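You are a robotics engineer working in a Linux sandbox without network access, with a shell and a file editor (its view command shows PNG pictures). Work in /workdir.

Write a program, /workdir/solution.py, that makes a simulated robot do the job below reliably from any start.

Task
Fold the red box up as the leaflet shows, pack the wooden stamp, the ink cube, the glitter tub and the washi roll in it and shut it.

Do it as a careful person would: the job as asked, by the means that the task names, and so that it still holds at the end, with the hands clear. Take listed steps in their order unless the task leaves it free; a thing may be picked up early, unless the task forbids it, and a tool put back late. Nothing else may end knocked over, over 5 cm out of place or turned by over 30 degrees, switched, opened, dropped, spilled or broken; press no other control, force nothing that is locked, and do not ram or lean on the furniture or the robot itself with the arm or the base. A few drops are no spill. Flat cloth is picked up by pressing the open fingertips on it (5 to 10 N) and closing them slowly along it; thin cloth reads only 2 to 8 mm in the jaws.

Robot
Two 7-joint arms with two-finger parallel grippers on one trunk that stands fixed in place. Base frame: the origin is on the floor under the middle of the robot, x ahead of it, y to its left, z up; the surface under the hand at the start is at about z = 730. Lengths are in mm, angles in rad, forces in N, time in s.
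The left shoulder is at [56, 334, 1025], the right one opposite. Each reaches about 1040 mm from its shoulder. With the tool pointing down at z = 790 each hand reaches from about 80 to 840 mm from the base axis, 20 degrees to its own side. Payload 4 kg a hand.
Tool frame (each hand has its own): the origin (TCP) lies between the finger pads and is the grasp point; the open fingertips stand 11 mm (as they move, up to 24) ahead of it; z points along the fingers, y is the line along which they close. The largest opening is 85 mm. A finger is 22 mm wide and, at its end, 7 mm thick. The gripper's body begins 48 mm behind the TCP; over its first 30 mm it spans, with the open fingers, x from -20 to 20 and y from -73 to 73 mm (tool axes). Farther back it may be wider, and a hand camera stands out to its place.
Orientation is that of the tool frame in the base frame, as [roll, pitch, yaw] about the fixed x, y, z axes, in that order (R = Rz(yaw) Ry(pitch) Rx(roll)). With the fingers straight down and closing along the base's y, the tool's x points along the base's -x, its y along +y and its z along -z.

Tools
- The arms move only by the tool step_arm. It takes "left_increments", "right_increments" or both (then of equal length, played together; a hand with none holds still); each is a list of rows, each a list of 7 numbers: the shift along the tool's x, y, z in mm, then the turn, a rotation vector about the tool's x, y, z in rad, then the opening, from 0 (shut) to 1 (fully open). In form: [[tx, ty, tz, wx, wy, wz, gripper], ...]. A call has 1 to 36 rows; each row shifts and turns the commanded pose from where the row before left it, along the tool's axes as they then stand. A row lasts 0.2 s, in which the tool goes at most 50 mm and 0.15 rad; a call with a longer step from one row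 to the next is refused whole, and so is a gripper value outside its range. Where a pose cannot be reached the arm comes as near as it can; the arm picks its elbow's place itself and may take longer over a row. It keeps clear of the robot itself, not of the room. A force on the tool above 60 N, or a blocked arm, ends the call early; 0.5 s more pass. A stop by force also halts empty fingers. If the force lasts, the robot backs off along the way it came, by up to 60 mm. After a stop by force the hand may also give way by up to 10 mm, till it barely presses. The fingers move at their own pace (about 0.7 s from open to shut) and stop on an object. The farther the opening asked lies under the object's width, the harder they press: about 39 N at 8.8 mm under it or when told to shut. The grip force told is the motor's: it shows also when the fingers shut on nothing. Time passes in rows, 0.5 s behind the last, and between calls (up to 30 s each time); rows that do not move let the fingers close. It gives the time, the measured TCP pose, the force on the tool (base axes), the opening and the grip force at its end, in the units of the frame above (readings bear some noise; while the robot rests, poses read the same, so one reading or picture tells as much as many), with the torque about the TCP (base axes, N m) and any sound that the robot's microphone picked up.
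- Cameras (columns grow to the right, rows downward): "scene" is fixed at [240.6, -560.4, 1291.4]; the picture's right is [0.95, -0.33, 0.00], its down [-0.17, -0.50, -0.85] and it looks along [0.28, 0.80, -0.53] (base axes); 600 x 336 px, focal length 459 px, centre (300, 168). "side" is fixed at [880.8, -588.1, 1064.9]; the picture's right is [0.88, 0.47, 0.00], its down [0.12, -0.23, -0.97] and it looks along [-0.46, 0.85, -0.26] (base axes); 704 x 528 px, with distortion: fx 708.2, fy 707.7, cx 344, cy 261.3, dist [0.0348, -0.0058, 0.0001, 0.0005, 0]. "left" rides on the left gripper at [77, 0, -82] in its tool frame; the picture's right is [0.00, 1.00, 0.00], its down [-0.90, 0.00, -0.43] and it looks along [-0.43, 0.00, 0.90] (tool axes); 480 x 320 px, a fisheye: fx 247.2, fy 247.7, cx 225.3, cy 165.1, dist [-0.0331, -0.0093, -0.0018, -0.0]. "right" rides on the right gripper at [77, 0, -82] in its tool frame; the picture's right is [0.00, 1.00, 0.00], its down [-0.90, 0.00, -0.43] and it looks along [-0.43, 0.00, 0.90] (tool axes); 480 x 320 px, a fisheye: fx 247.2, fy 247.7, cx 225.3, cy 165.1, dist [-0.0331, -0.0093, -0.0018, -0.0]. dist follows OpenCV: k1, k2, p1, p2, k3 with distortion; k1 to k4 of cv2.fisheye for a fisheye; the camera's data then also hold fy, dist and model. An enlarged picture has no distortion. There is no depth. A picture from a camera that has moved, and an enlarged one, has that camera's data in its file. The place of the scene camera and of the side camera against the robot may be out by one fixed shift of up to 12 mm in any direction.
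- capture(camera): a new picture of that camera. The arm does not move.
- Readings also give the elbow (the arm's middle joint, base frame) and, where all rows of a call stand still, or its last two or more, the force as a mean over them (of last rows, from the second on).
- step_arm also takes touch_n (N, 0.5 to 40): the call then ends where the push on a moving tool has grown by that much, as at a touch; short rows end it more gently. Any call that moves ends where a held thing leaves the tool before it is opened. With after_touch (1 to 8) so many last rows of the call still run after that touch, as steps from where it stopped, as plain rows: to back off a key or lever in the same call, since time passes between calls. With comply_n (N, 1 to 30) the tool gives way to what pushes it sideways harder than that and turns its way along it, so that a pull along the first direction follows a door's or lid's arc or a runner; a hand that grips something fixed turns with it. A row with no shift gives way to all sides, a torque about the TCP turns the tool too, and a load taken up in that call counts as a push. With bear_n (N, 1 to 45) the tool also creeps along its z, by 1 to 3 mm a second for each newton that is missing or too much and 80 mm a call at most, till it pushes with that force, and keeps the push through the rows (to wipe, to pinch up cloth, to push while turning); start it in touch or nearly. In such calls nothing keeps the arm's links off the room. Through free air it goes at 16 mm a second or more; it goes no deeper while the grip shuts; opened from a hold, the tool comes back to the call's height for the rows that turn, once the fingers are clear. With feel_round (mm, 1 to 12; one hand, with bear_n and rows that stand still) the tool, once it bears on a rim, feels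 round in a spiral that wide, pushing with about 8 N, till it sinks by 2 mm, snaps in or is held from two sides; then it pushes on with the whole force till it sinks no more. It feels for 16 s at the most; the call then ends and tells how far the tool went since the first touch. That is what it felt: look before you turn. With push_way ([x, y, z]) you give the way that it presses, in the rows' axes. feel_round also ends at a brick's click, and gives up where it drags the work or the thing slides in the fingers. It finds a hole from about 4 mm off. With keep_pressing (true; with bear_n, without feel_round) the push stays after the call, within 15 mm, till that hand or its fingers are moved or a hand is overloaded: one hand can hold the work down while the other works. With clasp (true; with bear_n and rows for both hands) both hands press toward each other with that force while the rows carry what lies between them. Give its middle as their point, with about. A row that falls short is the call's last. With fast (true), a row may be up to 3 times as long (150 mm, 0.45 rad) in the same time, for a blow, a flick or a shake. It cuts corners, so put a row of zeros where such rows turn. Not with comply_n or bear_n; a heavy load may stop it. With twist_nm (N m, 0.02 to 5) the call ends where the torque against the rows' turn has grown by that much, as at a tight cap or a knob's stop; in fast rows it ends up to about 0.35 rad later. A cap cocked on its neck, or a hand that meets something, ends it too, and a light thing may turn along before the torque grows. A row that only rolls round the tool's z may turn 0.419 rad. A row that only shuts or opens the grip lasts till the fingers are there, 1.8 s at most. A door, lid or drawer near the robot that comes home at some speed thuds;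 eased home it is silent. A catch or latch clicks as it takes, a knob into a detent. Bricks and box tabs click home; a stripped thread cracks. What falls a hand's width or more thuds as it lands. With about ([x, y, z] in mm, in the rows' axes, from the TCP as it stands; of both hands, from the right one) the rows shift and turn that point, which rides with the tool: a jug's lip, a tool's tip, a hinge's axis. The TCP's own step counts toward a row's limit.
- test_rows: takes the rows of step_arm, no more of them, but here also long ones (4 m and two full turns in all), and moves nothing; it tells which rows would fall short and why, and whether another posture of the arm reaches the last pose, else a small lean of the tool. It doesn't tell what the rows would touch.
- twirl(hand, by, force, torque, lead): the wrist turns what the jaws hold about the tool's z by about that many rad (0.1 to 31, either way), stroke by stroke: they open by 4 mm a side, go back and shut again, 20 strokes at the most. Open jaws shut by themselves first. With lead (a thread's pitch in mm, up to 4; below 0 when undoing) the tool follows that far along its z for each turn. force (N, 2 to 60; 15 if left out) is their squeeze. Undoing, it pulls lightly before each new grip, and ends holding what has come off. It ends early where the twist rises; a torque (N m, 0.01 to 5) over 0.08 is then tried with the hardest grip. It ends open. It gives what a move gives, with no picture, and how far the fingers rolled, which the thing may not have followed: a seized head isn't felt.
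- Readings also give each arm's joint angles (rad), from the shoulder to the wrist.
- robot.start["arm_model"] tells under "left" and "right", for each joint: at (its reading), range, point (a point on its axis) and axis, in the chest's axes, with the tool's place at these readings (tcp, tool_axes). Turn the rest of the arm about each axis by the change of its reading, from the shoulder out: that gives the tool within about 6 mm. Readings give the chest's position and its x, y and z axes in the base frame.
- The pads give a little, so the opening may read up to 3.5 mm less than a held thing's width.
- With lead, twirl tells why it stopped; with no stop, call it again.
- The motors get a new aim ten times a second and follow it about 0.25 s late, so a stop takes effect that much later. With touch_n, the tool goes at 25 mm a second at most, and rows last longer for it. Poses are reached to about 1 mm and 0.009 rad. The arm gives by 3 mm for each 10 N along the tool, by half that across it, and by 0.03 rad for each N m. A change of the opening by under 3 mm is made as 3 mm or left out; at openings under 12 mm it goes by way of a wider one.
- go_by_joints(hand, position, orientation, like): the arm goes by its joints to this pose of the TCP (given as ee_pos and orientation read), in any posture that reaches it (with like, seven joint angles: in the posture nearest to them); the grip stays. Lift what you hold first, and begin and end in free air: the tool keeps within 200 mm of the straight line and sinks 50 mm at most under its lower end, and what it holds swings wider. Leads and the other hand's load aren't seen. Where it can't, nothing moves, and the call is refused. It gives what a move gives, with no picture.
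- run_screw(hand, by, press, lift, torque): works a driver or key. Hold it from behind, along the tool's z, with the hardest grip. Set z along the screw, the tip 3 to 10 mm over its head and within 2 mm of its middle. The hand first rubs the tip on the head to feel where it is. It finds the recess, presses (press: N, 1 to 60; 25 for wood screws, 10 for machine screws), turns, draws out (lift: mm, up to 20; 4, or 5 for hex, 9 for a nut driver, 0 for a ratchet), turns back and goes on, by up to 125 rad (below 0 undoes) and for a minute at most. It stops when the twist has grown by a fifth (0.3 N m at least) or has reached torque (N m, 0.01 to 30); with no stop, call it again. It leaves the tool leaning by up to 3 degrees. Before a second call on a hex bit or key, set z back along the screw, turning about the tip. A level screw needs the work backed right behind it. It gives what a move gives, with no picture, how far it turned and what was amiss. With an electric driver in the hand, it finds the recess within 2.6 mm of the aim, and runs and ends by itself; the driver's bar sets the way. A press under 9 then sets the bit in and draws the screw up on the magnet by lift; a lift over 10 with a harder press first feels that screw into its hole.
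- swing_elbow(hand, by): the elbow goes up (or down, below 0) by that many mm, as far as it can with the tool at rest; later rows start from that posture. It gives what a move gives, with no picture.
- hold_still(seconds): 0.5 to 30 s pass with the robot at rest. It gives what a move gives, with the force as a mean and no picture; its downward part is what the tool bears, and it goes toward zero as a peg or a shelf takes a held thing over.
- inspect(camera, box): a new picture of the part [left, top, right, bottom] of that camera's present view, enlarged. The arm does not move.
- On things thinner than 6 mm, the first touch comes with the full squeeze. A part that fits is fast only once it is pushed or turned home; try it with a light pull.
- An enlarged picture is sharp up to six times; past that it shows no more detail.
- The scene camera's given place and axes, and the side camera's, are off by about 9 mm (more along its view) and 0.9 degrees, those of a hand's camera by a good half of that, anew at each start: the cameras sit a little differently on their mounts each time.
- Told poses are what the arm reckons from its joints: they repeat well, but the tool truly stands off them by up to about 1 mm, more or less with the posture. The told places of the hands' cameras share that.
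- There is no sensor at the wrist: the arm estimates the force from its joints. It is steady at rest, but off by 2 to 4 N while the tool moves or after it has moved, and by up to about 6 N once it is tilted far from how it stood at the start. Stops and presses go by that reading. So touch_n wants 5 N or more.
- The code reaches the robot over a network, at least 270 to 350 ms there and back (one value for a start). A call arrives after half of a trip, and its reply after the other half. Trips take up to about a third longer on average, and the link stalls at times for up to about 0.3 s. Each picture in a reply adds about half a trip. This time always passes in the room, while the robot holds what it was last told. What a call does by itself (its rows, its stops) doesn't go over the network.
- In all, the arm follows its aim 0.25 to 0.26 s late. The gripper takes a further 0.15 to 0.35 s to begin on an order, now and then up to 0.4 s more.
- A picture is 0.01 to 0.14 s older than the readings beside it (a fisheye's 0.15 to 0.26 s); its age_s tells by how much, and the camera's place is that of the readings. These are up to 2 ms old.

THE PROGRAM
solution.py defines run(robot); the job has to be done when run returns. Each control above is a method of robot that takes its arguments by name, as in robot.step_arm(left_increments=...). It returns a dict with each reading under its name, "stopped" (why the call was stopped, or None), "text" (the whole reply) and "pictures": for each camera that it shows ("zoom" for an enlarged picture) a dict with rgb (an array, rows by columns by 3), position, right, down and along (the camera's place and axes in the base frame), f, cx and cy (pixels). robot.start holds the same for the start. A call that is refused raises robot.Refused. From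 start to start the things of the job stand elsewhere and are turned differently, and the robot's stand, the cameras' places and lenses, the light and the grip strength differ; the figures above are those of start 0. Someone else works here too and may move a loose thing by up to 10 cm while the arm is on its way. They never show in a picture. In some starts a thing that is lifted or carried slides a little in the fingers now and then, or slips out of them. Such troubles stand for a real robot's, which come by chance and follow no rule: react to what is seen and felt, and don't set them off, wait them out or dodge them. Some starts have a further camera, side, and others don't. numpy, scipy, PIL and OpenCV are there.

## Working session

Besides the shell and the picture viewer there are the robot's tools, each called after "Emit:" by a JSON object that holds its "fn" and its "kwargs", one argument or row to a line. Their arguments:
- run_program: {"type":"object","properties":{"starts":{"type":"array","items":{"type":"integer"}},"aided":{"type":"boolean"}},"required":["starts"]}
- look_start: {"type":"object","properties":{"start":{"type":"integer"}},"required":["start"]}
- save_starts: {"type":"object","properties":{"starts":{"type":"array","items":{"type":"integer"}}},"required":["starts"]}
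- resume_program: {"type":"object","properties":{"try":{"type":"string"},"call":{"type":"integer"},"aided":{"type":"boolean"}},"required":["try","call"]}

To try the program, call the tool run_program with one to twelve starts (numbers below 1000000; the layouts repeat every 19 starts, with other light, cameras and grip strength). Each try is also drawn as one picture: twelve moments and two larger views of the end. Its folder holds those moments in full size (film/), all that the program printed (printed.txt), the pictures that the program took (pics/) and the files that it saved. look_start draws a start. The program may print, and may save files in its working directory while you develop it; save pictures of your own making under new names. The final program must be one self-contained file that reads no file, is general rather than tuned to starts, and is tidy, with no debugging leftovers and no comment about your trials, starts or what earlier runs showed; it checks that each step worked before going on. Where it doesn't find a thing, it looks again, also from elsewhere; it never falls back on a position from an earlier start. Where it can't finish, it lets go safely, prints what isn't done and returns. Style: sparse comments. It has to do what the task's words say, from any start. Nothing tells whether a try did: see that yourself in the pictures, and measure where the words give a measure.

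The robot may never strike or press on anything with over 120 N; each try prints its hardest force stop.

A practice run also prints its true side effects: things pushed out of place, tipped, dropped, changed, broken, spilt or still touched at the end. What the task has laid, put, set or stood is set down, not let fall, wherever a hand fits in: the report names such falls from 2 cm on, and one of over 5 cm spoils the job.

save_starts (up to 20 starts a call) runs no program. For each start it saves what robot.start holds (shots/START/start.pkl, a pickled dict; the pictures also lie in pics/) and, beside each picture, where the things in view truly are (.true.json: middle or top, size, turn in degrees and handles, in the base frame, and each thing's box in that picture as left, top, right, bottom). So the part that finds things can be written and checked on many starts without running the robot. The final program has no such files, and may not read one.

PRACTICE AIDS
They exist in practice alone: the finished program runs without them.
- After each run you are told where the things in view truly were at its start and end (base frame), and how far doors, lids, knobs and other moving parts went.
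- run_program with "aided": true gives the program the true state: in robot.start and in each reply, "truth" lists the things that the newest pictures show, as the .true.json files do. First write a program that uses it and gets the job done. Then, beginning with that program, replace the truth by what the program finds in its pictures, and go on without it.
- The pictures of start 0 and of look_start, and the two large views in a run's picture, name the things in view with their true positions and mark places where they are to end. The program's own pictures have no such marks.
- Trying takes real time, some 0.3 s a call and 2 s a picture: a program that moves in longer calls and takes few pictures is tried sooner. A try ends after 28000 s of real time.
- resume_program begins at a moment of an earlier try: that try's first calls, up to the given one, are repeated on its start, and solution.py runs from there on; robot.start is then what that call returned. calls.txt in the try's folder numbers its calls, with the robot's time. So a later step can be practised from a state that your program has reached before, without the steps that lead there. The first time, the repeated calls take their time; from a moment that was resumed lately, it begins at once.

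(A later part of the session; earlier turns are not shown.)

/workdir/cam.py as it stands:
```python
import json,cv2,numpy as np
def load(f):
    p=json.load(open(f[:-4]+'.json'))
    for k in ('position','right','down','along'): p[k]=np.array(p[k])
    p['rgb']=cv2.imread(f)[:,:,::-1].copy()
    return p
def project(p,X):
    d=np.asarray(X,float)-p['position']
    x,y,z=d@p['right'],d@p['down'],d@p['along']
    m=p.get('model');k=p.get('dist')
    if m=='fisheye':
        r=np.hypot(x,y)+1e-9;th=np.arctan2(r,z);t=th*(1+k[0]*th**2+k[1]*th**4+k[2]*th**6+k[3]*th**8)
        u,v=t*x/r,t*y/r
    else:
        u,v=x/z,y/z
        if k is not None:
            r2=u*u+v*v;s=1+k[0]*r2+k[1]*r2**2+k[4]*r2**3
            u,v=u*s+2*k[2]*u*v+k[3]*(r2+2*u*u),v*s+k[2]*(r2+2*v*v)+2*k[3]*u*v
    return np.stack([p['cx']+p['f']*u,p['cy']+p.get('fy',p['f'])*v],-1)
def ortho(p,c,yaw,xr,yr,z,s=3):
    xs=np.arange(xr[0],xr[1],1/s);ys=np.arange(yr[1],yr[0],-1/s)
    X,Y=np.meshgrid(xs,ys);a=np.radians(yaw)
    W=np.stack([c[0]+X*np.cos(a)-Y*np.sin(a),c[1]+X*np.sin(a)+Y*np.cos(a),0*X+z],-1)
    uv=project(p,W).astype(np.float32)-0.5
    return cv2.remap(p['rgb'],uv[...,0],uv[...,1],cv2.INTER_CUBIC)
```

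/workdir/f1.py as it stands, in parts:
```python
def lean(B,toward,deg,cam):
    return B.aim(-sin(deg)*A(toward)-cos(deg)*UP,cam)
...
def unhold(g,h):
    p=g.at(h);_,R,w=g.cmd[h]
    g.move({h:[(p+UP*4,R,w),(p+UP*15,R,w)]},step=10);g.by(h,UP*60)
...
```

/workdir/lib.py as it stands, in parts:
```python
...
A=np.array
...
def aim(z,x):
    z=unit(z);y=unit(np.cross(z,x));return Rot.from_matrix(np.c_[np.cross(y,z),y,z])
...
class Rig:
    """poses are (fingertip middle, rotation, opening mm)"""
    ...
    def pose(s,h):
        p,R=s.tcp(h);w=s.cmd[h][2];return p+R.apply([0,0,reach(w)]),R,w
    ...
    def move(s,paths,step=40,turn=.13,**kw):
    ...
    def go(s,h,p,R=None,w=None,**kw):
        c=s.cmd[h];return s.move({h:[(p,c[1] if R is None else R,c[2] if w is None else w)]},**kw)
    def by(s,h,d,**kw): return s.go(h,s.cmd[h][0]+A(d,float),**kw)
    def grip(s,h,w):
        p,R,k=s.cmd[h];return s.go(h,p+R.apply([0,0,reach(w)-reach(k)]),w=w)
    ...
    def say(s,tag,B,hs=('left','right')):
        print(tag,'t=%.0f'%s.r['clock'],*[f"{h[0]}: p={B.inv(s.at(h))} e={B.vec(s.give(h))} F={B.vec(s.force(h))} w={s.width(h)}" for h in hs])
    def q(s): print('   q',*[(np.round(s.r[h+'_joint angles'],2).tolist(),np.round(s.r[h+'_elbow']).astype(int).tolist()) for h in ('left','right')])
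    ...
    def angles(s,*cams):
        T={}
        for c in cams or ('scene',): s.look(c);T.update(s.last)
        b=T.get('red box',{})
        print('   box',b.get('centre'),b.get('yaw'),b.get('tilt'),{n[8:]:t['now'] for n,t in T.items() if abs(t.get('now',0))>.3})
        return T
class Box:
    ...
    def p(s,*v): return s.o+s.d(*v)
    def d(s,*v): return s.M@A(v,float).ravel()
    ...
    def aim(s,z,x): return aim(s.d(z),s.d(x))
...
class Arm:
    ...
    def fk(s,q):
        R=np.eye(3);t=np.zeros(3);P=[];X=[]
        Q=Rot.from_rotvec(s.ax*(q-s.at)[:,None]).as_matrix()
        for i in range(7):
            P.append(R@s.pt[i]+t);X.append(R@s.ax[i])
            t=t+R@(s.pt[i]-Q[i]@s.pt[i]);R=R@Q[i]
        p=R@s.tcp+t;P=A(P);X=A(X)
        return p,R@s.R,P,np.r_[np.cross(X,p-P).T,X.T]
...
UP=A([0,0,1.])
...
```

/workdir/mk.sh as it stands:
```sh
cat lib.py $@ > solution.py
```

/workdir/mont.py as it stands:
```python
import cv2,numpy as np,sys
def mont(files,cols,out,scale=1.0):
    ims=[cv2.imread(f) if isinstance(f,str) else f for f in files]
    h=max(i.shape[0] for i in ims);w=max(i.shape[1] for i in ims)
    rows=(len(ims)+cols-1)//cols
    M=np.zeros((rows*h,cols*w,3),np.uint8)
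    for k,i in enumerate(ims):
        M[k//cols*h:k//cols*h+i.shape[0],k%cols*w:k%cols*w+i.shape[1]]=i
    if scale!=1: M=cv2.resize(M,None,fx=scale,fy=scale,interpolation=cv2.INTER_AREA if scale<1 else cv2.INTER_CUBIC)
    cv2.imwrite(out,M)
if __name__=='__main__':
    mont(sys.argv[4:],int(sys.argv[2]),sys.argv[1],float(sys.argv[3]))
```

Emit:
{"fn": "resume_program", "kwargs": {
  "try": "018_start2",
  "call": 102,
  "aided": true
}}

```text
start 2: the program ran to its end; ended at 242 s after 17 calls; force stops 0; side effects: none; picture: runs/019_start2/film.png
truly, at the start (base frame, mm): red box middle [473.0, 32.0, 732.0], turned 177.0 degrees; wooden stamp middle [677.0, -115.0, 740.0], turned 57.0 degrees; red box inside top [473.0, 30.0, 733.0], turned 177.0 degrees; ink cube middle [658.0, 8.0, 739.0], turned -166.0 degrees; glitter tub middle [653.0, 254.0, 741.0], turned 74.0 degrees; washi roll middle [725.0, 47.0, 740.0], turned 58.0 degrees; red box left lid wing middle [558.0, -162.0, 731.0], turned to 0.0 degrees (shut 90.0, open 0.0); red box lid middle [463.0, -154.0, 731.0], turned to 0.1 degrees (shut 90.0, open 0.0); red box lid flap middle [459.0, -240.0, 731.0], turned to -0.0 degrees (shut 90.0, open 0.0); red box back wall middle [468.0, -64.0, 732.0], turned to -0.1 degrees (shut 90.0, open 0.0); red box left back ear middle [573.0, -69.0, 732.0], turned to -0.0 degrees (shut 90.0, open 0.0); red box right lid wing middle [368.0, -153.0, 731.0], turned to 0.0 degrees (shut 90.0, open 0.0); red box inner wall middle [480.0, 182.0, 732.0], turned to 0.0 degrees (shut 90.0, open 0.0); red box wall top middle [479.0, 155.0, 732.0], turned to 0.0 degrees (shut 90.0, open 0.0); red box front wall middle [477.0, 127.0, 732.0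], turned to -0.0 degrees (shut 90.0, open 0.0); red box right back ear middle [363.0, -58.0, 732.0], turned to -0.0 degrees (shut 90.0, open 0.0)
truly, at the end (base frame, mm): red box middle [470.0, 14.0, 732.0], turned -180.0 degrees; wooden stamp middle [677.0, -115.0, 740.0], turned 57.0 degrees; red box inside top [470.0, 12.0, 733.0], turned -180.0 degrees; ink cube middle [658.0, 8.0, 739.0], turned -166.0 degrees; glitter tub middle [653.0, 254.0, 741.0], turned 74.0 degrees; washi roll middle [725.0, 47.0, 740.0], turned 58.0 degrees; red box inner wall middle [470.0, 93.0, 784.0], turned to 74.3 degrees (shut 90.0, open 0.0); red box wall top middle [470.0, 115.0, 773.0], turned to 33.5 degrees (shut 90.0, open 0.0); red box right back ear middle [411.0, -61.0, 759.0], turned to 77.3 degrees (shut 90.0, open 0.0); red box front wall middle [470.0, 100.0, 751.0], turned to 51.8 degrees (shut 90.0, open 0.0); red box left back ear middle [530.0, -62.0, 759.0], turned to 72.6 degrees (shut 90.0, open 0.0); red box left front ear middle [526.0, 87.0, 759.0], turned to 81.1 degrees (shut 90.0, open 0.0); red box right front ear middle [413.0, 86.0, 760.0], turned to 80.7 degrees (shut 90.0, open 0.0); red box back wall middle [470.0, -82.0, 732.0], turned to 0.0 degrees (shut 90.0, open 0.0); red box left side middle [555.0, 14.0, 755.0], turned to 82.0 degrees (shut 90.0, open 0.0); red box right side middle [385.0, 13.0, 755.0], turned to 81.5 degrees (shut 90.0, open 0.0)
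truly, parts that move: red box left lid wing turns from 90 (shut) to 0 (open) degrees: 0 at the start, 0 to 0 on the way, 0 at the end; red box lid turns from 90 (shut) to 0 (open) degrees: 0.1 at the start, -0.1 to 0.1 on the way, -0 at the end; red box lid flap turns from 90 (shut) to 0 (open) degrees: -0 at the start, -0 to -0 on the way, -0 at the end; red box back wall turns from 90 (shut) to 0 (open) degrees: -0.1 at the start, -0.1 to 0.1 on the way, 0 at the end; red box left back ear turns from 90 (shut) to 0 (open) degrees: -0 at the start, -0 to 72.7 on the way, 72.6 at the end; red box right lid wing turns from 90 (shut) to 0 (open) degrees: 0 at the start, 0 to 0 on the way, 0 at the end; red box inner wall turns from 90 (shut) to 0 (open) degrees: 0 at the start, 0 to 124.4 on the way, 74.3 at the end; red box wall top turns from 90 (shut) to 0 (open) degrees: 0 at the start, 0 to 60.5 on the way, 33.5 at the end
 0.33, -0.702]
right_elbow: [389.0, -330.9, 1286.9]
chest position: [-0.1, -0.1, 1024.6]
chest axes: [[1.0, 0.0, 0.0001], [0.0, 1.0, 0.0], [-0.0001, 0.0, 1.0]]
   box [470.0, 11.0, 731.0] 180.0 0 {'wall top': 58.2, 'inner wall': 121.1, 'front wall': 90.6, 'left front ear': 90.0, 'right front ear': 90.0, 'right back ear': 77.3, 'left back ear': 72.6, 'right side': 87.6, 'left side': 87.6}
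down t=228 l: p=[ -1.1 -67.4  17.2] e=[ 0.2 -3.1  0.4] F=[ 1.   1.  10.8] w=9.2 r: p=[-0.4 32.3  4.5] e=[0. 0. 0.] F=[-0.9 -2.7  3.9] w=0.0
19.8
   box [470.0, 11.0, 731.0] 180.0 0 {'wall top': 59.0, 'inner wall': 120.4, 'front wall': 90.5, 'left front ear': 90.0, 'right front ear': 90.0, 'right back ear': 77.3, 'left back ear': 72.6, 'right side': 87.7, 'left side': 87.7}
down t=230 l: p=[ -1.2 -67.4  17.2] e=[ 0.1 -3.1  3.4] F=[ 2.7  0.  16.9] w=9.2 r: p=[-0.4 32.3  4.5] e=[0. 0. 0.] F=[-1.  -2.7  3.7] w=0.0
20.3
   box [470.0, 11.0, 731.0] 180.0 0 {'wall top': 59.5, 'inner wall': 119.9, 'front wall': 90.5, 'left front ear': 90.0, 'right front ear': 90.0, 'right back ear': 77.3, 'left back ear': 72.6, 'right side': 87.8, 'left side': 87.8}
down t=232 l: p=[ -1.2 -67.4  17.1] e=[ 0.1 -3.1  6.3] F=[ 4.2 -0.9 23.1] w=9.2 r: p=[-0.4 32.3  4.6] e=[0.  0.  0.1] F=[-1.2 -2.8  3.6] w=0.0
19.7
   box [470.0, 11.0, 731.0] 180.0 0 {'wall top': 60.0, 'inner wall': 119.5, 'front wall': 90.5, 'left front ear': 90.0, 'right front ear': 90.0, 'right back ear': 77.3, 'left back ear': 72.6, 'right side': 87.9, 'left side': 87.9}
down t=233 l: p=[ -1.2 -67.3  17.1] e=[ 0.1 -3.   9.3] F=[ 5.9 -2.  28.9] w=9.2 r: p=[-0.5 32.3  4.6] e=[-0.1 -0.   0.1] F=[-1.5 -2.7  3.5] w=0.0
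19.6
   box [470.0, 11.0, 731.0] 180.0 0 {'wall top': 60.5, 'inner wall': 119.0, 'front wall': 90.5, 'left front ear': 90.0, 'right front ear': 90.0, 'right back ear': 77.3, 'left back ear': 72.6, 'right side': 87.9, 'left side': 87.9}
   box [470.0, 11.0, 731.0] 180.0 0 {'wall top': 50.5, 'inner wall': 113.2, 'front wall': 89.3, 'left front ear': 89.5, 'right front ear': 89.5, 'right back ear': 77.3, 'left back ear': 72.6, 'right side': 87.7, 'left side': 87.7}
   box [470.0, 14.0, 732.0] -180.0 0 {'inner wall': 74.3, 'right back ear': 77.3, 'front wall': 51.8, 'left back ear': 72.6, 'left front ear': 81.1, 'right front ear': 80.7, 'left side': 82.0, 'right side': 81.5, 'wall top': 33.5}
   q ([0.98, 0.7, 0.68, 1.7, -0.52, 0.93, -0.09], [218, 108, 1345]) ([-0.04, 0.77, -0.71, 1.82, 0.26, 0.5, -0.68], [351, -349, 1329])
```

```bash
cd /workdir; cat > e.py <<'E'
def run(robot):
    g=Rig(robot);B=Box(470,11,180);w,h='left','right';R=B.aim(-UP,[-1,0,0])
    g.cmd[w]=(g.cmd[w][0],g.cmd[w][1],0);g.cmd[w]=g.pose(w);g.cmd[h]=(g.cmd[h][0],g.cmd[h][1],0)
    g.go(w,B.p(0,-68,17),R,13);g.say('13',B);g.angles('right')
    RH=lean(B,[0,1,0],36,[-1,0,0])
    g.move({h:[(B.p(0,32,70),g.cmd[h][1],0),(B.p(58,0,75),RH,0),(B.p(58,-72,70),RH,0)]});g.say('over',B);g.q()
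    for z in (56,52,48,44,40,36):
        g.go(h,B.p(58,-72,z),step=4);g.say('press',B);g.angles('scene')
    g.grip(w,0);g.r=robot.hold_still(seconds=1);g.say('shut',B);print(g.r['text'][-300:]);g.angles('scene')
    g.grip(w,25);g.angles('scene');unhold(g,h);g.by(h,B.d(0,120,0));g.by(w,UP*90);g.angles('right','left');g.q()
E
sh mk.sh f1.py f2.py e.py
```

```text
(no output)
```

Emit:
{"fn": "resume_program", "kwargs": {
  "try": "018_start2",
  "call": 102,
  "aided": true
}}

```text
start 2: the program ran to its end; ended at 254 s after 26 calls; force stops 0; side effects: kitbox front is still touched; kitbox inner is still touched; picture: runs/020_start2/film.png
truly, at the start (base frame, mm): red box middle [473.0, 32.0, 732.0], turned 177.0 degrees; wooden stamp middle [677.0, -115.0, 740.0], turned 57.0 degrees; red box inside top [473.0, 30.0, 733.0], turned 177.0 degrees; ink cube middle [658.0, 8.0, 739.0], turned -166.0 degrees; glitter tub middle [653.0, 254.0, 741.0], turned 74.0 degrees; washi roll middle [725.0, 47.0, 740.0], turned 58.0 degrees; red box left lid wing middle [558.0, -162.0, 731.0], turned to 0.0 degrees (shut 90.0, open 0.0); red box lid middle [463.0, -154.0, 731.0], turned to 0.1 degrees (shut 90.0, open 0.0); red box lid flap middle [459.0, -240.0, 731.0], turned to -0.0 degrees (shut 90.0, open 0.0); red box back wall middle [468.0, -64.0, 732.0], turned to -0.1 degrees (shut 90.0, open 0.0); red box left back ear middle [573.0, -69.0, 732.0], turned to -0.0 degrees (shut 90.0, open 0.0); red box right lid wing middle [368.0, -153.0, 731.0], turned to 0.0 degrees (shut 90.0, open 0.0); red box inner wall middle [480.0, 182.0, 732.0], turned to 0.0 degrees (shut 90.0, open 0.0); red box wall top middle [479.0, 155.0, 732.0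], turned to 0.0 degrees (shut 90.0, open 0.0); red box front wall middle [477.0, 127.0, 732.0], turned to -0.0 degrees (shut 90.0, open 0.0); red box right back ear middle [363.0, -58.0, 732.0], turned to -0.0 degrees (shut 90.0, open 0.0)
truly, at the end (base frame, mm): red box middle [469.0, 27.0, 804.0], turned -180.0 degrees; wooden stamp middle [677.0, -115.0, 740.0], turned 57.0 degrees; red box inside top [469.0, 25.0, 805.0], turned -180.0 degrees; ink cube middle [658.0, 8.0, 739.0], turned -166.0 degrees; glitter tub middle [653.0, 254.0, 741.0], turned 74.0 degrees; washi roll middle [725.0, 47.0, 740.0], turned 58.0 degrees; red box inner wall middle [468.0, 74.0, 850.0], turned to 113.8 degrees (shut 90.0, open 0.0); red box front wall middle [468.0, 90.0, 846.0], turned to 88.8 degrees (shut 90.0, open 0.0); red box wall top middle [468.0, 82.0, 872.0], turned to 40.1 degrees (shut 90.0, open 0.0); red box right back ear middle [413.0, -52.0, 809.0], turned to 77.2 degrees (shut 90.0, open 0.0); red box left front ear middle [521.0, 87.0, 846.0], turned to 89.5 degrees (shut 90.0, open 0.0); red box right side middle [386.0, 20.0, 828.0], turned to 87.7 degrees (shut 90.0, open 0.0); red box back wall middle [469.0, -66.0, 780.0], turned to 0.3 degrees (shut 90.0, open 0.0); red box left side middle [551.0, 21.0, 828.0], turned to 87.7 degrees (shut 90.0, open 0.0); red box left back ear middle [526.0, -53.0, 809.0], turned to 72.4 degrees (shut 90.0, open 0.0); red box right lid wing middle [375.0, -157.0, 757.0], turned to 0.1 degrees (shut 90.0, open 0.0)
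truly, parts that move: red box left lid wing turns from 90 (shut) to 0 (open) degrees: 0 at the start, 0 to 0 on the way, 0 at the end; red box lid turns from 90 (shut) to 0 (open) degrees: 0.1 at the start, -0.2 to 0.1 on the way, -0.2 at the end; red box lid flap turns from 90 (shut) to 0 (open) degrees: -0 at the start, -0 to -0 on the way, -0 at the end; red box back wall turns from 90 (shut) to 0 (open) degrees: -0.1 at the start, -0.9 to 0.6 on the way, 0.3 at the end; red box left back ear turns from 90 (shut) to 0 (open) degrees: -0 at the start, -0 to 72.6 on the way, 72.4 at the end; red box right lid wing turns from 90 (shut) to 0 (open) degrees: 0 at the start, 0 to 0.1 on the way, 0.1 at the end; red box inner wall turns from 90 (shut) to 0 (open) degrees: 0 at the start, 0 to 124 on the way, 113.8 at the end; red box wall top turns from 90 (shut) to 0 (open) degrees: 0 at the start, 0 to 58.9 on the way, 40.1 at the end
 [469.0, 24.0, 731.0] 180.0 0 {'inner wall': 121.1, 'front wall': 90.4, 'wall top': 50.8, 'left front ear': 89.9, 'right side': 87.6, 'left side': 87.6, 'right back ear': 77.2, 'left back ear': 72.5}
press t=236 l: p=[  1.3 -77.8   9.3] e=[ 1.3 -9.8 -7.7] F=[-2.2 -9.2  0.4] w=14.3 r: p=[ 56.1 -68.6  46.1] e=[-1.9  3.4  2.1] F=[-1.6  7.5  6.2] w=0.0
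   box [469.0, 24.0, 731.0] 180.0 0 {'inner wall': 121.0, 'front wall': 90.4, 'wall top': 51.0, 'left front ear': 89.9, 'right side': 87.6, 'left side': 87.6, 'right back ear': 77.2, 'left back ear': 72.5}
press t=238 l: p=[  1.3 -77.7   8.9] e=[ 1.3 -9.7 -8.1] F=[-2.2 -8.9  0.5] w=14.3 r: p=[ 55.4 -68.2  42.3] e=[-2.6  3.8  2.3] F=[-1.3  6.3  5.8] w=0.0
   box [469.0, 24.0, 731.0] 180.0 0 {'inner wall': 120.9, 'front wall': 90.4, 'wall top': 51.1, 'left front ear': 89.9, 'right side': 87.7, 'left side': 87.7, 'right back ear': 77.2, 'left back ear': 72.5}
press t=239 l: p=[  1.4 -77.9   8.7] e=[ 1.4 -9.9 -8.3] F=[-2.5 -9.6  0.1] w=14.3 r: p=[ 55.2 -68.   38.1] e=[-2.8  4.   2.1] F=[-1.3  7.7  7.3] w=0.0
   box [469.0, 24.0, 731.0] 180.0 0 {'inner wall': 120.8, 'front wall': 90.4, 'wall top': 51.2, 'left front ear': 89.9, 'right side': 87.7, 'left side': 87.7, 'right back ear': 77.2, 'left back ear': 72.5}
shut t=244 l: p=[  1.7 -78.7   8.9] e=[  1.7 -10.7  -8.4] F=[ -1.4 -10.9   0.5] w=9.2 r: p=[ 55.3 -68.3  37.6] e=[-2.7  3.7  1.6] F=[-1.4  7.2  5.8] w=0.0
7.37, 5.91]
right_ft_torque: [0.33, 0.15, 0.2]
right_grip_width: 0.0
right_grip_force: 11.7
right_joint angles: [0.03, 0.956, -0.756, 1.972, 0.213, 0.056, -0.646]
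right_elbow: [400.8, -327.0, 1270.9]
chest position: [-0.0, -0.1, 1024.6]
chest axes: [[1.0, 0.0, 0.0], [0.0, 1.0, 0.0], [0.0, 0.0, 1.0]]
   box [469.0, 22.0, 733.0] 180.0 1 {'inner wall': 120.5, 'front wall': 90.5, 'wall top': 58.9, 'left front ear': 90.0, 'right side': 87.8, 'left side': 87.8, 'right back ear': 77.2, 'left back ear': 72.5, 'back wall': -0.9}
   box [469.0, 30.0, 732.0] 180.0 0 {'inner wall': 110.8, 'front wall': 88.8, 'wall top': 45.7, 'right side': 87.6, 'left front ear': 89.5, 'left side': 87.6, 'right back ear': 77.2, 'left back ear': 72.5}
   box [469.0, 27.0, 804.0] -180.0 15 {'inner wall': 113.8, 'front wall': 88.8, 'wall top': 40.1, 'right back ear': 77.2, 'left front ear': 89.5, 'right side': 87.7, 'left side': 87.7, 'left back ear': 72.4}
   q ([1.0, 0.7, 0.72, 1.68, -0.52, 0.98, -0.1], [213, 105, 1346]) ([-0.41, 0.81, -1.01, 2.07, 0.23, 0.33, -0.54], [334, -459, 1318])
```

```bash
cd /workdir; cat runs/020*/printed.txt | cut -c1-260
```

```text
13 t=226 l: p=[  1.7 -68.5  13.3] e=[ 1.7 -0.5 -3.7] F=[-1.4  4.3  1.9] w=14.7 r: p=[-0.6 31.   4.5] e=[-0.4 -1.2  0. ] F=[-0.3 -4.3  3.3] w=0.0
   box [470.0, 15.0, 731.0] -180.0 0 {'inner wall': 122.1, 'front wall': 90.5, 'wall top': 48.5, 'right front ear': 89.9, 'left front ear': 89.9, 'right back ear': 77.3, 'left back ear': 72.6, 'right side': 87.5, 'left side': 87.5}
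over t=229 l: p=[  1.1 -77.4  11.3] e=[ 1.1 -9.4 -5.7] F=[-0.4 -9.2  0.6] w=15.2 r: p=[ 56.4 -67.7  68.1] e=[-1.6  4.3 -1.9] F=[-0.6  9.2 -0.4] w=0.0
   q ([0.89, 0.82, 0.58, 1.78, -0.66, 0.74, 0.05], [260, 93, 1309]) ([0.01, 0.88, -0.79, 1.96, 0.19, 0.14, -0.67], [383, -333, 1295])
press t=231 l: p=[  1.1 -77.7   9.8] e=[ 1.1 -9.7 -7.2] F=[-2.4 -8.8  0.6] w=14.7 r: p=[ 55.7 -68.4  57.7] e=[-2.3  3.6  1.7] F=[-1.   6.1  6.8] w=0.0
   box [469.0, 24.0, 731.0] 180.0 0 {'inner wall': 121.3, 'front wall': 90.4, 'wall top': 50.3, 'left front ear': 89.9, 'right side': 87.6, 'left side': 87.6, 'right back ear': 77.2, 'left back ear': 72.5}
press t=232 l: p=[  1.1 -77.8   9.6] e=[ 1.1 -9.8 -7.4] F=[-2.2 -9.2  0.5] w=14.3 r: p=[ 55.6 -68.6  54.9] e=[-2.4  3.4  2.9] F=[-1.   7.1  8.2] w=0.0
   box [469.0, 24.0, 731.0] 180.0 0 {'inner wall': 121.3, 'front wall': 90.4, 'wall top': 50.5, 'left front ear': 89.9, 'right side': 87.6, 'left side': 87.6, 'right back ear': 77.2, 'left back ear': 72.5}
press t=234 l: p=[  1.2 -77.8   9.4] e=[ 1.2 -9.8 -7.6] F=[-2.3 -9.1  0.5] w=14.3 r: p=[ 55.3 -68.5  50.7] e=[-2.7  3.5  2.7] F=[-2.2  6.6  8.1] w=0.0
   box [469.0, 24.0, 731.0] 180.0 0 {'inner wall': 121.1, 'front wall': 90.4, 'wall top': 50.8, 'left front ear': 89.9, 'right side': 87.6, 'left side': 87.6, 'right back ear': 77.2, 'left back ear': 72.5}
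press t=236 l: p=[  1.3 -77.8   9.3] e=[ 1.3 -9.8 -7.7] F=[-2.2 -9.2  0.4] w=14.3 r: p=[ 56.1 -68.6  46.1] e=[-1.9  3.4  2.1] F=[-1.6  7.5  6.2] w=0.0
   box [469.0, 24.0, 731.0] 180.0 0 {'inner wall': 121.0, 'front wall': 90.4, 'wall top': 51.0, 'left front ear': 89.9, 'right side': 87.6, 'left side': 87.6, 'right back ear': 77.2, 'left back ear': 72.5}
press t=238 l: p=[  1.3 -77.7   8.9] e=[ 1.3 -9.7 -8.1] F=[-2.2 -8.9  0.5] w=14.3 r: p=[ 55.4 -68.2  42.3] e=[-2.6  3.8  2.3] F=[-1.3  6.3  5.8] w=0.0
   box [469.0, 24.0, 731.0] 180.0 0 {'inner wall': 120.9, 'front wall': 90.4, 'wall top': 51.1, 'left front ear': 89.9, 'right side': 87.7, 'left side': 87.7, 'right back ear': 77.2, 'left back ear': 72.5}
press t=239 l: p=[  1.4 -77.9   8.7] e=[ 1.4 -9.9 -8.3] F=[-2.5 -9.6  0.1] w=14.3 r: p=[ 55.2 -68.   38.1] e=[-2.8  4.   2.1] F=[-1.3  7.7  7.3] w=0.0
   box [469.0, 24.0, 731.0] 180.0 0 {'inner wall': 120.8, 'front wall': 90.4, 'wall top': 51.2, 'left front ear': 89.9, 'right side': 87.7, 'left side': 87.7, 'right back ear': 77.2, 'left back ear': 72.5}
shut t=244 l: p=[  1.7 -78.7   8.9] e=[  1.7 -10.7  -8.4] F=[ -1.4 -10.9   0.5] w=9.2 r: p=[ 55.3 -68.3  37.6] e=[-2.7  3.7  1.6] F=[-1.4  7.2  5.8] w=0.0
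7.37, 5.91]
right_ft_torque: [0.33, 0.15, 0.2]
right_grip_width: 0.0
right_grip_force: 11.7
right_joint angles: [0.03, 0.956, -0.756, 1.972, 0.213, 0.056, -0.646]
right_elbow: [400.8, -327.0, 1270.9]
chest position: [-0.0, -0.1, 1024.6]
chest axes: [[1.0, 0.0, 0.0], [0.0, 1.0, 0.0], [0.0, 0.0, 1.0]]
   box [469.0, 22.0, 733.0] 180.0 1 {'inner wall': 120.5, 'front wall': 90.5, 'wall top': 58.9, 'left front ear': 90.0, 'right side': 87.8, 'left side': 87.8, 'right back ear': 77.2, 'left back ear': 72.5, 'back wall': -0.9}
   box [469.0, 30.0, 732.0] 180.0 0 {'inner wall': 110.8, 'front wall': 88.8, 'wall top': 45.7, 'right side': 87.6, 'left front ear': 89.5, 'left side': 87.6, 'right back ear': 77.2, 'left back ear': 72.5}
   box [469.0, 27.0, 804.0] -180.0 15 {'inner wall': 113.8, 'front wall': 88.8, 'wall top': 40.1, 'right back ear': 77.2, 'left front ear': 89.5, 'right side': 87.7, 'left side': 87.7, 'left back ear': 72.4}
   q ([1.0, 0.7, 0.72, 1.68, -0.52, 0.98, -0.1], [213, 105, 1346]) ([-0.41, 0.81, -1.01, 2.07, 0.23, 0.33, -0.54], [334, -459, 1318])
```

```bash
cd /workdir; ls runs/020_start2/pics runs/020_start2/film; python3 mont.py v/m.png 2 1.3 runs/020_start2/pics/*_scene.png; ls runs/*start0*; ls shots/0/pics
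```

```text
runs/020_start2/film:
00_224s.png
01_231s.png
02_233s.png
03_233s.png
04_234s.png
05_236s.png
06_238s.png
07_240s.png
08_244s.png
09_244s.png
10_246s.png
11_254s.png

runs/020_start2/pics:
133_right.json
133_right.png
135_right.json
135_right.png
138_scene.json
138_scene.png
140_scene.json
140_scene.png
142_scene.json
142_scene.png
144_scene.json
144_scene.png
146_scene.json
146_scene.png
148_scene.json
148_scene.png
151_scene.json
151_scene.png
153_scene.json
153_scene.png
158_right.json
158_right.png
159_left.json
159_left.png
runs/002_start0:
calls.txt
film
film.png
pics
printed.txt
solution.py

runs/003_start0:
calls.txt
film
film.png
pics
printed.txt
solution.py

runs/004_start0:
calls.txt
film
film.png
pics
printed.txt
solution.py

runs/008_start0:
calls.txt
film
film.png
pics
printed.txt
solution.py
000_left.json
000_left.png
000_left.true.json
000_right.json
000_right.png
000_right.true.json
000_scene.json
000_scene.png
000_scene.true.json
000_side.json
000_side.png
000_side.true.json
```

View /workdir/runs/020_start2/film.png

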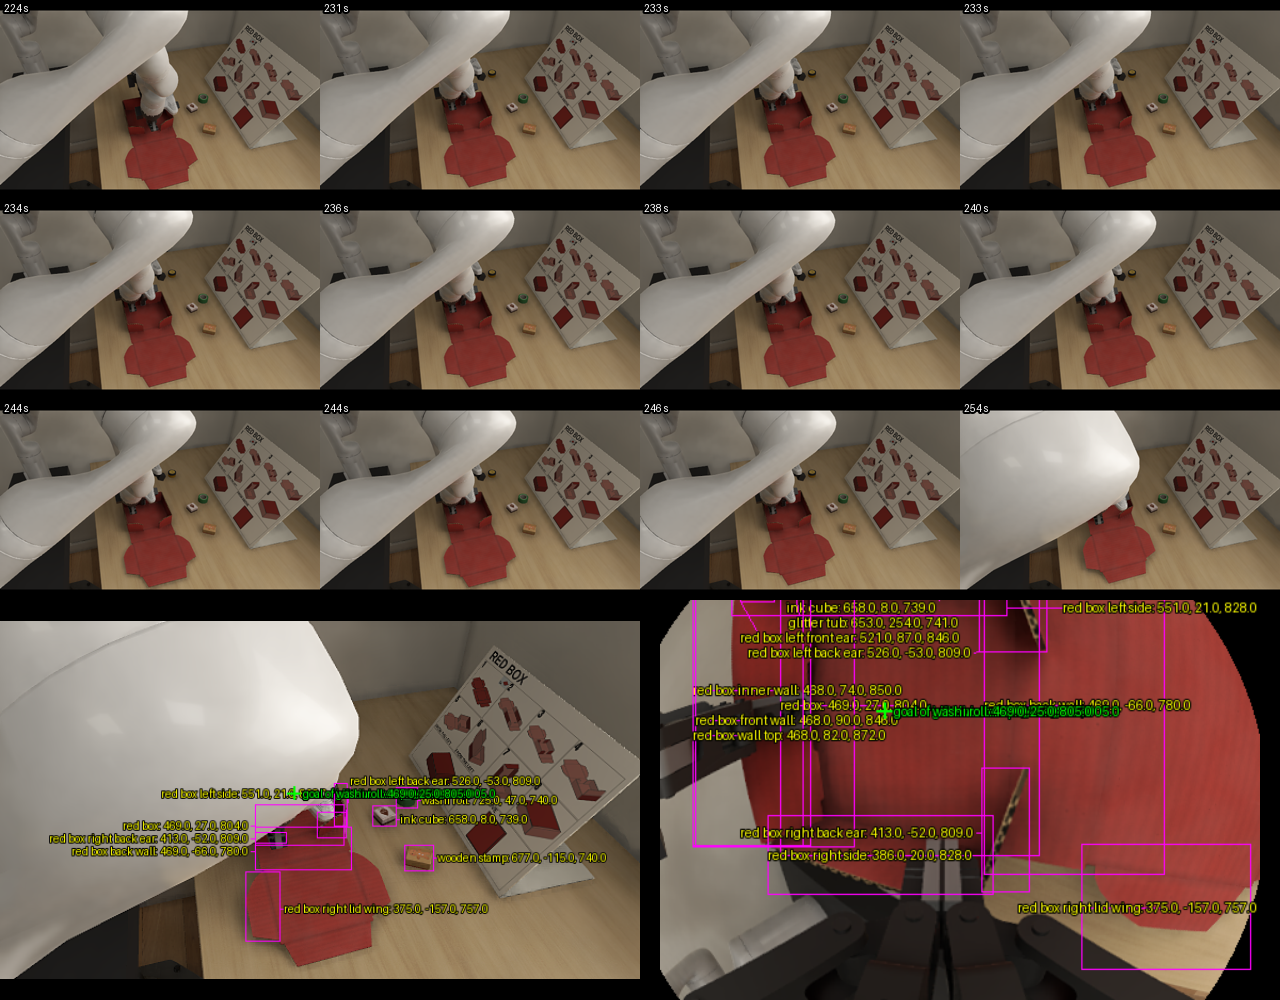

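```bash
cd /workdir; python3 - <<'E'
import cv2,numpy as np,pickle
from cam import *
from lib import *
s=pickle.load(open('shots/0/start.pkl','rb'))
out=[]
for c in ('side','scene'):
    p=load(f'shots/0/pics/000_{c}.png');im=cv2.resize(p['rgb'][:,:,::-1],None,fx=1.5,fy=1.5,interpolation=cv2.INTER_CUBIC)
    out.append(im)
print(s['arm_model']['left'])
a=Arm(s,'left');p,R,P,J=a.fk(A(s['left_joint angles']));print(p,P, (P-p)@R)
from mont import mont
mont(out,1,'v/m.png')
E
```

```text
{'at': [-0.8519, 0.64385, -1.3453, 1.41633, 0.62518, 1.5598, 2.69671], 'range': [[-3.05433, 3.05433], [-2.19911, 2.19911], [-3.05433, 3.05433], [0.03491, 2.53073], [-3.05433, 3.05433], [-2.04204, 2.04204], [-3.05433, 3.05433]], 'point': [[60.0, 330.0, -128.4], [56.0, 333.5, 0.0], [134.3, 432.8, 168.3], [215.3, 523.1, 340.3], [401.1, 428.4, 342.0], [496.5, 382.5, 341.0], [496.7, 382.3, 173.5]], 'axis': [[0.0, 0.0, -1.0], [-0.7525, 0.6586, 0.0], [0.3953, 0.4517, 0.7998], [0.3452, 0.7339, -0.585], [0.9019, -0.4319, -0.0096], [0.4319, 0.9019, 0.0001], [0.0014, -0.0005, -1.0]], 'slides': [False, False, False, False, False, False, False], 'tcp': [496.9, 382.2, 31.5], 'tool_axes': [[-1.0, 0.0017, -0.0014], [0.0017, 1.0, -0.0005], [0.0014, -0.0005, -1.0]]}
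[ 496.5  381.9 1056.1] [[  59.9  330.   896.3]
 [  55.9  333.5 1024.7]
 [ 134.2  432.8 1193. ]
 [ 215.2  523.2 1365. ]
 [ 400.9  428.3 1366.6]
 [ 496.3  382.3 1365.6]
 [ 496.4  382.1 1198.1]] [[ 436.6  -53.1  159.5]
 [ 440.5  -49.7   31.1]
 [ 362.3   49.8 -137.2]
 [ 281.4  140.2 -309.2]
 [  95.5   45.9 -310.6]
 [  -0.     0.1 -309.5]
 [   0.     0.  -142. ]]
```

View /workdir/v/m.png

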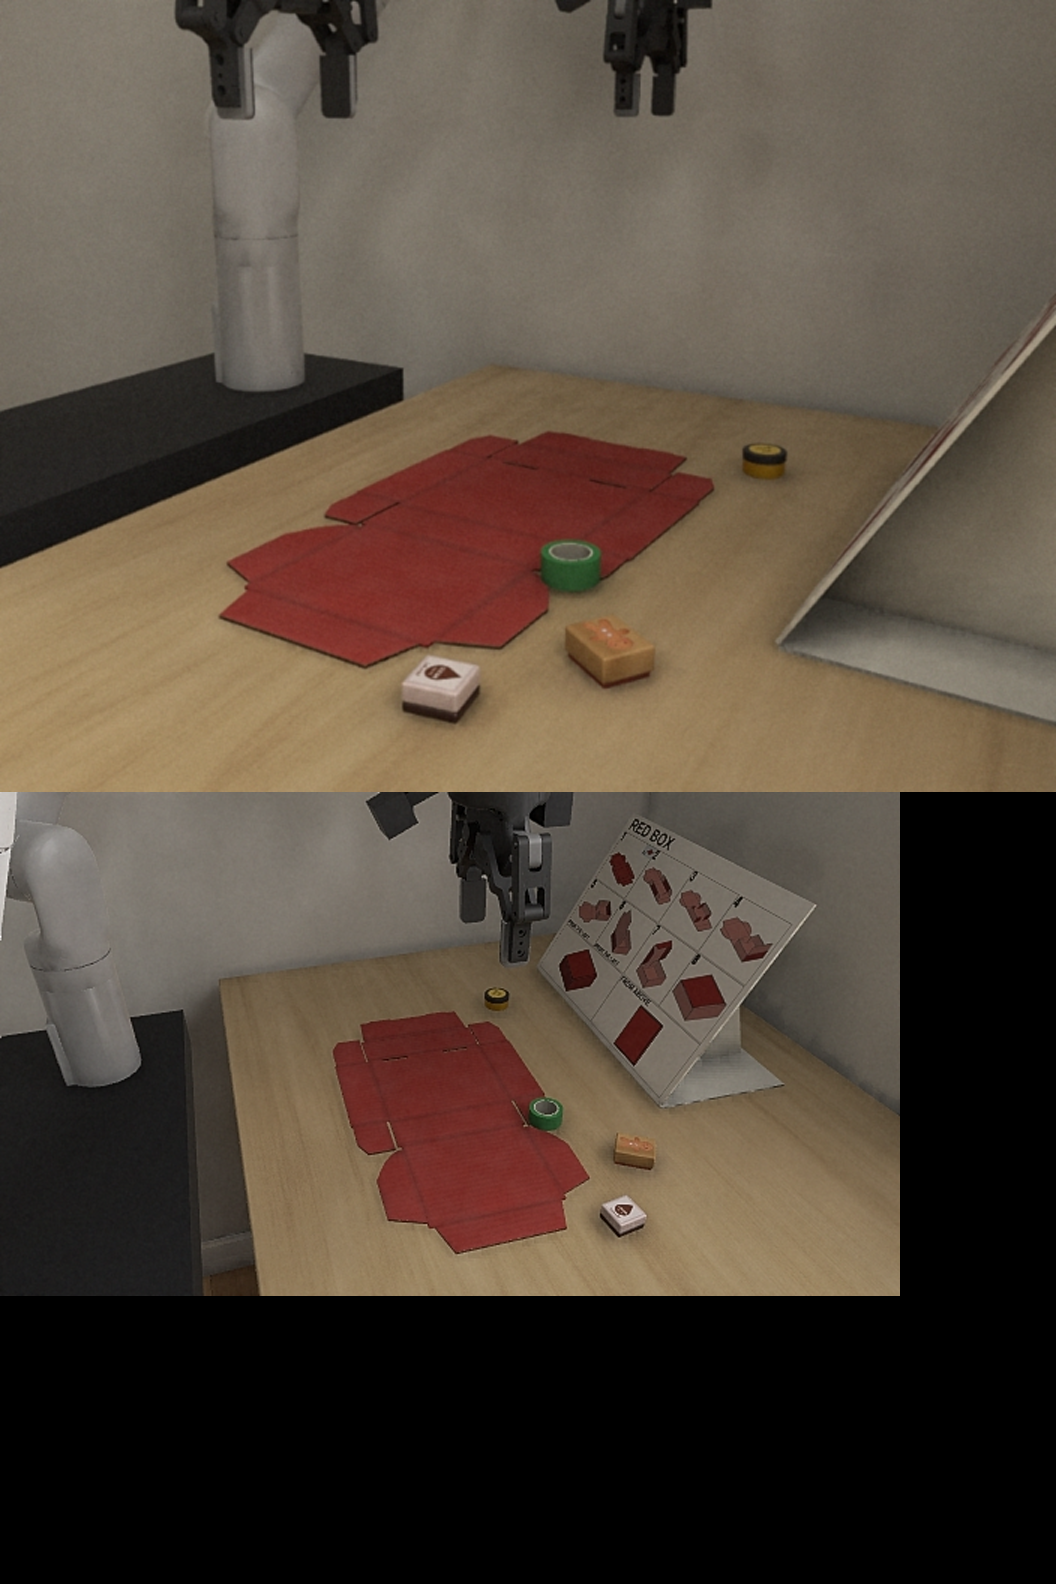

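```bash
cd /workdir; ls runs runs/008_start0/pics runs/004_start0/pics| grep -v json | tr '\n' ' '; python3 mont.py v/m.png 3 0.75 $(ls runs/016_start2/film/*.png | head -9)
```

```text
runs: 002_start0 003_start0 004_start0 005_start2 006_start2 007_start2 008_start0 009_start2 010_start2 011_start2 012_start2 013_start2 014_start2 015_start2 016_start2 017_start2 018_start2 019_start2 020_start2  runs/004_start0/pics: 000_left.png 000_right.png 000_scene.png 000_side.png 004_left.png 005_zoom.png 006_zoom.png 007_zoom.png 008_zoom.png 009_zoom.png 010_zoom.png 011_zoom.png 012_zoom.png 015_left.png 016_zoom.png 019_left.png 020_zoom.png 024_left.png 025_zoom.png  runs/008_start0/pics: 000_left.png 000_right.png 000_scene.png 000_side.png 004_zoom.png 005_zoom.png 010_zoom.png 011_zoom.png 016_zoom.png 017_zoom.png 022_zoom.png 023_zoom.png 
```

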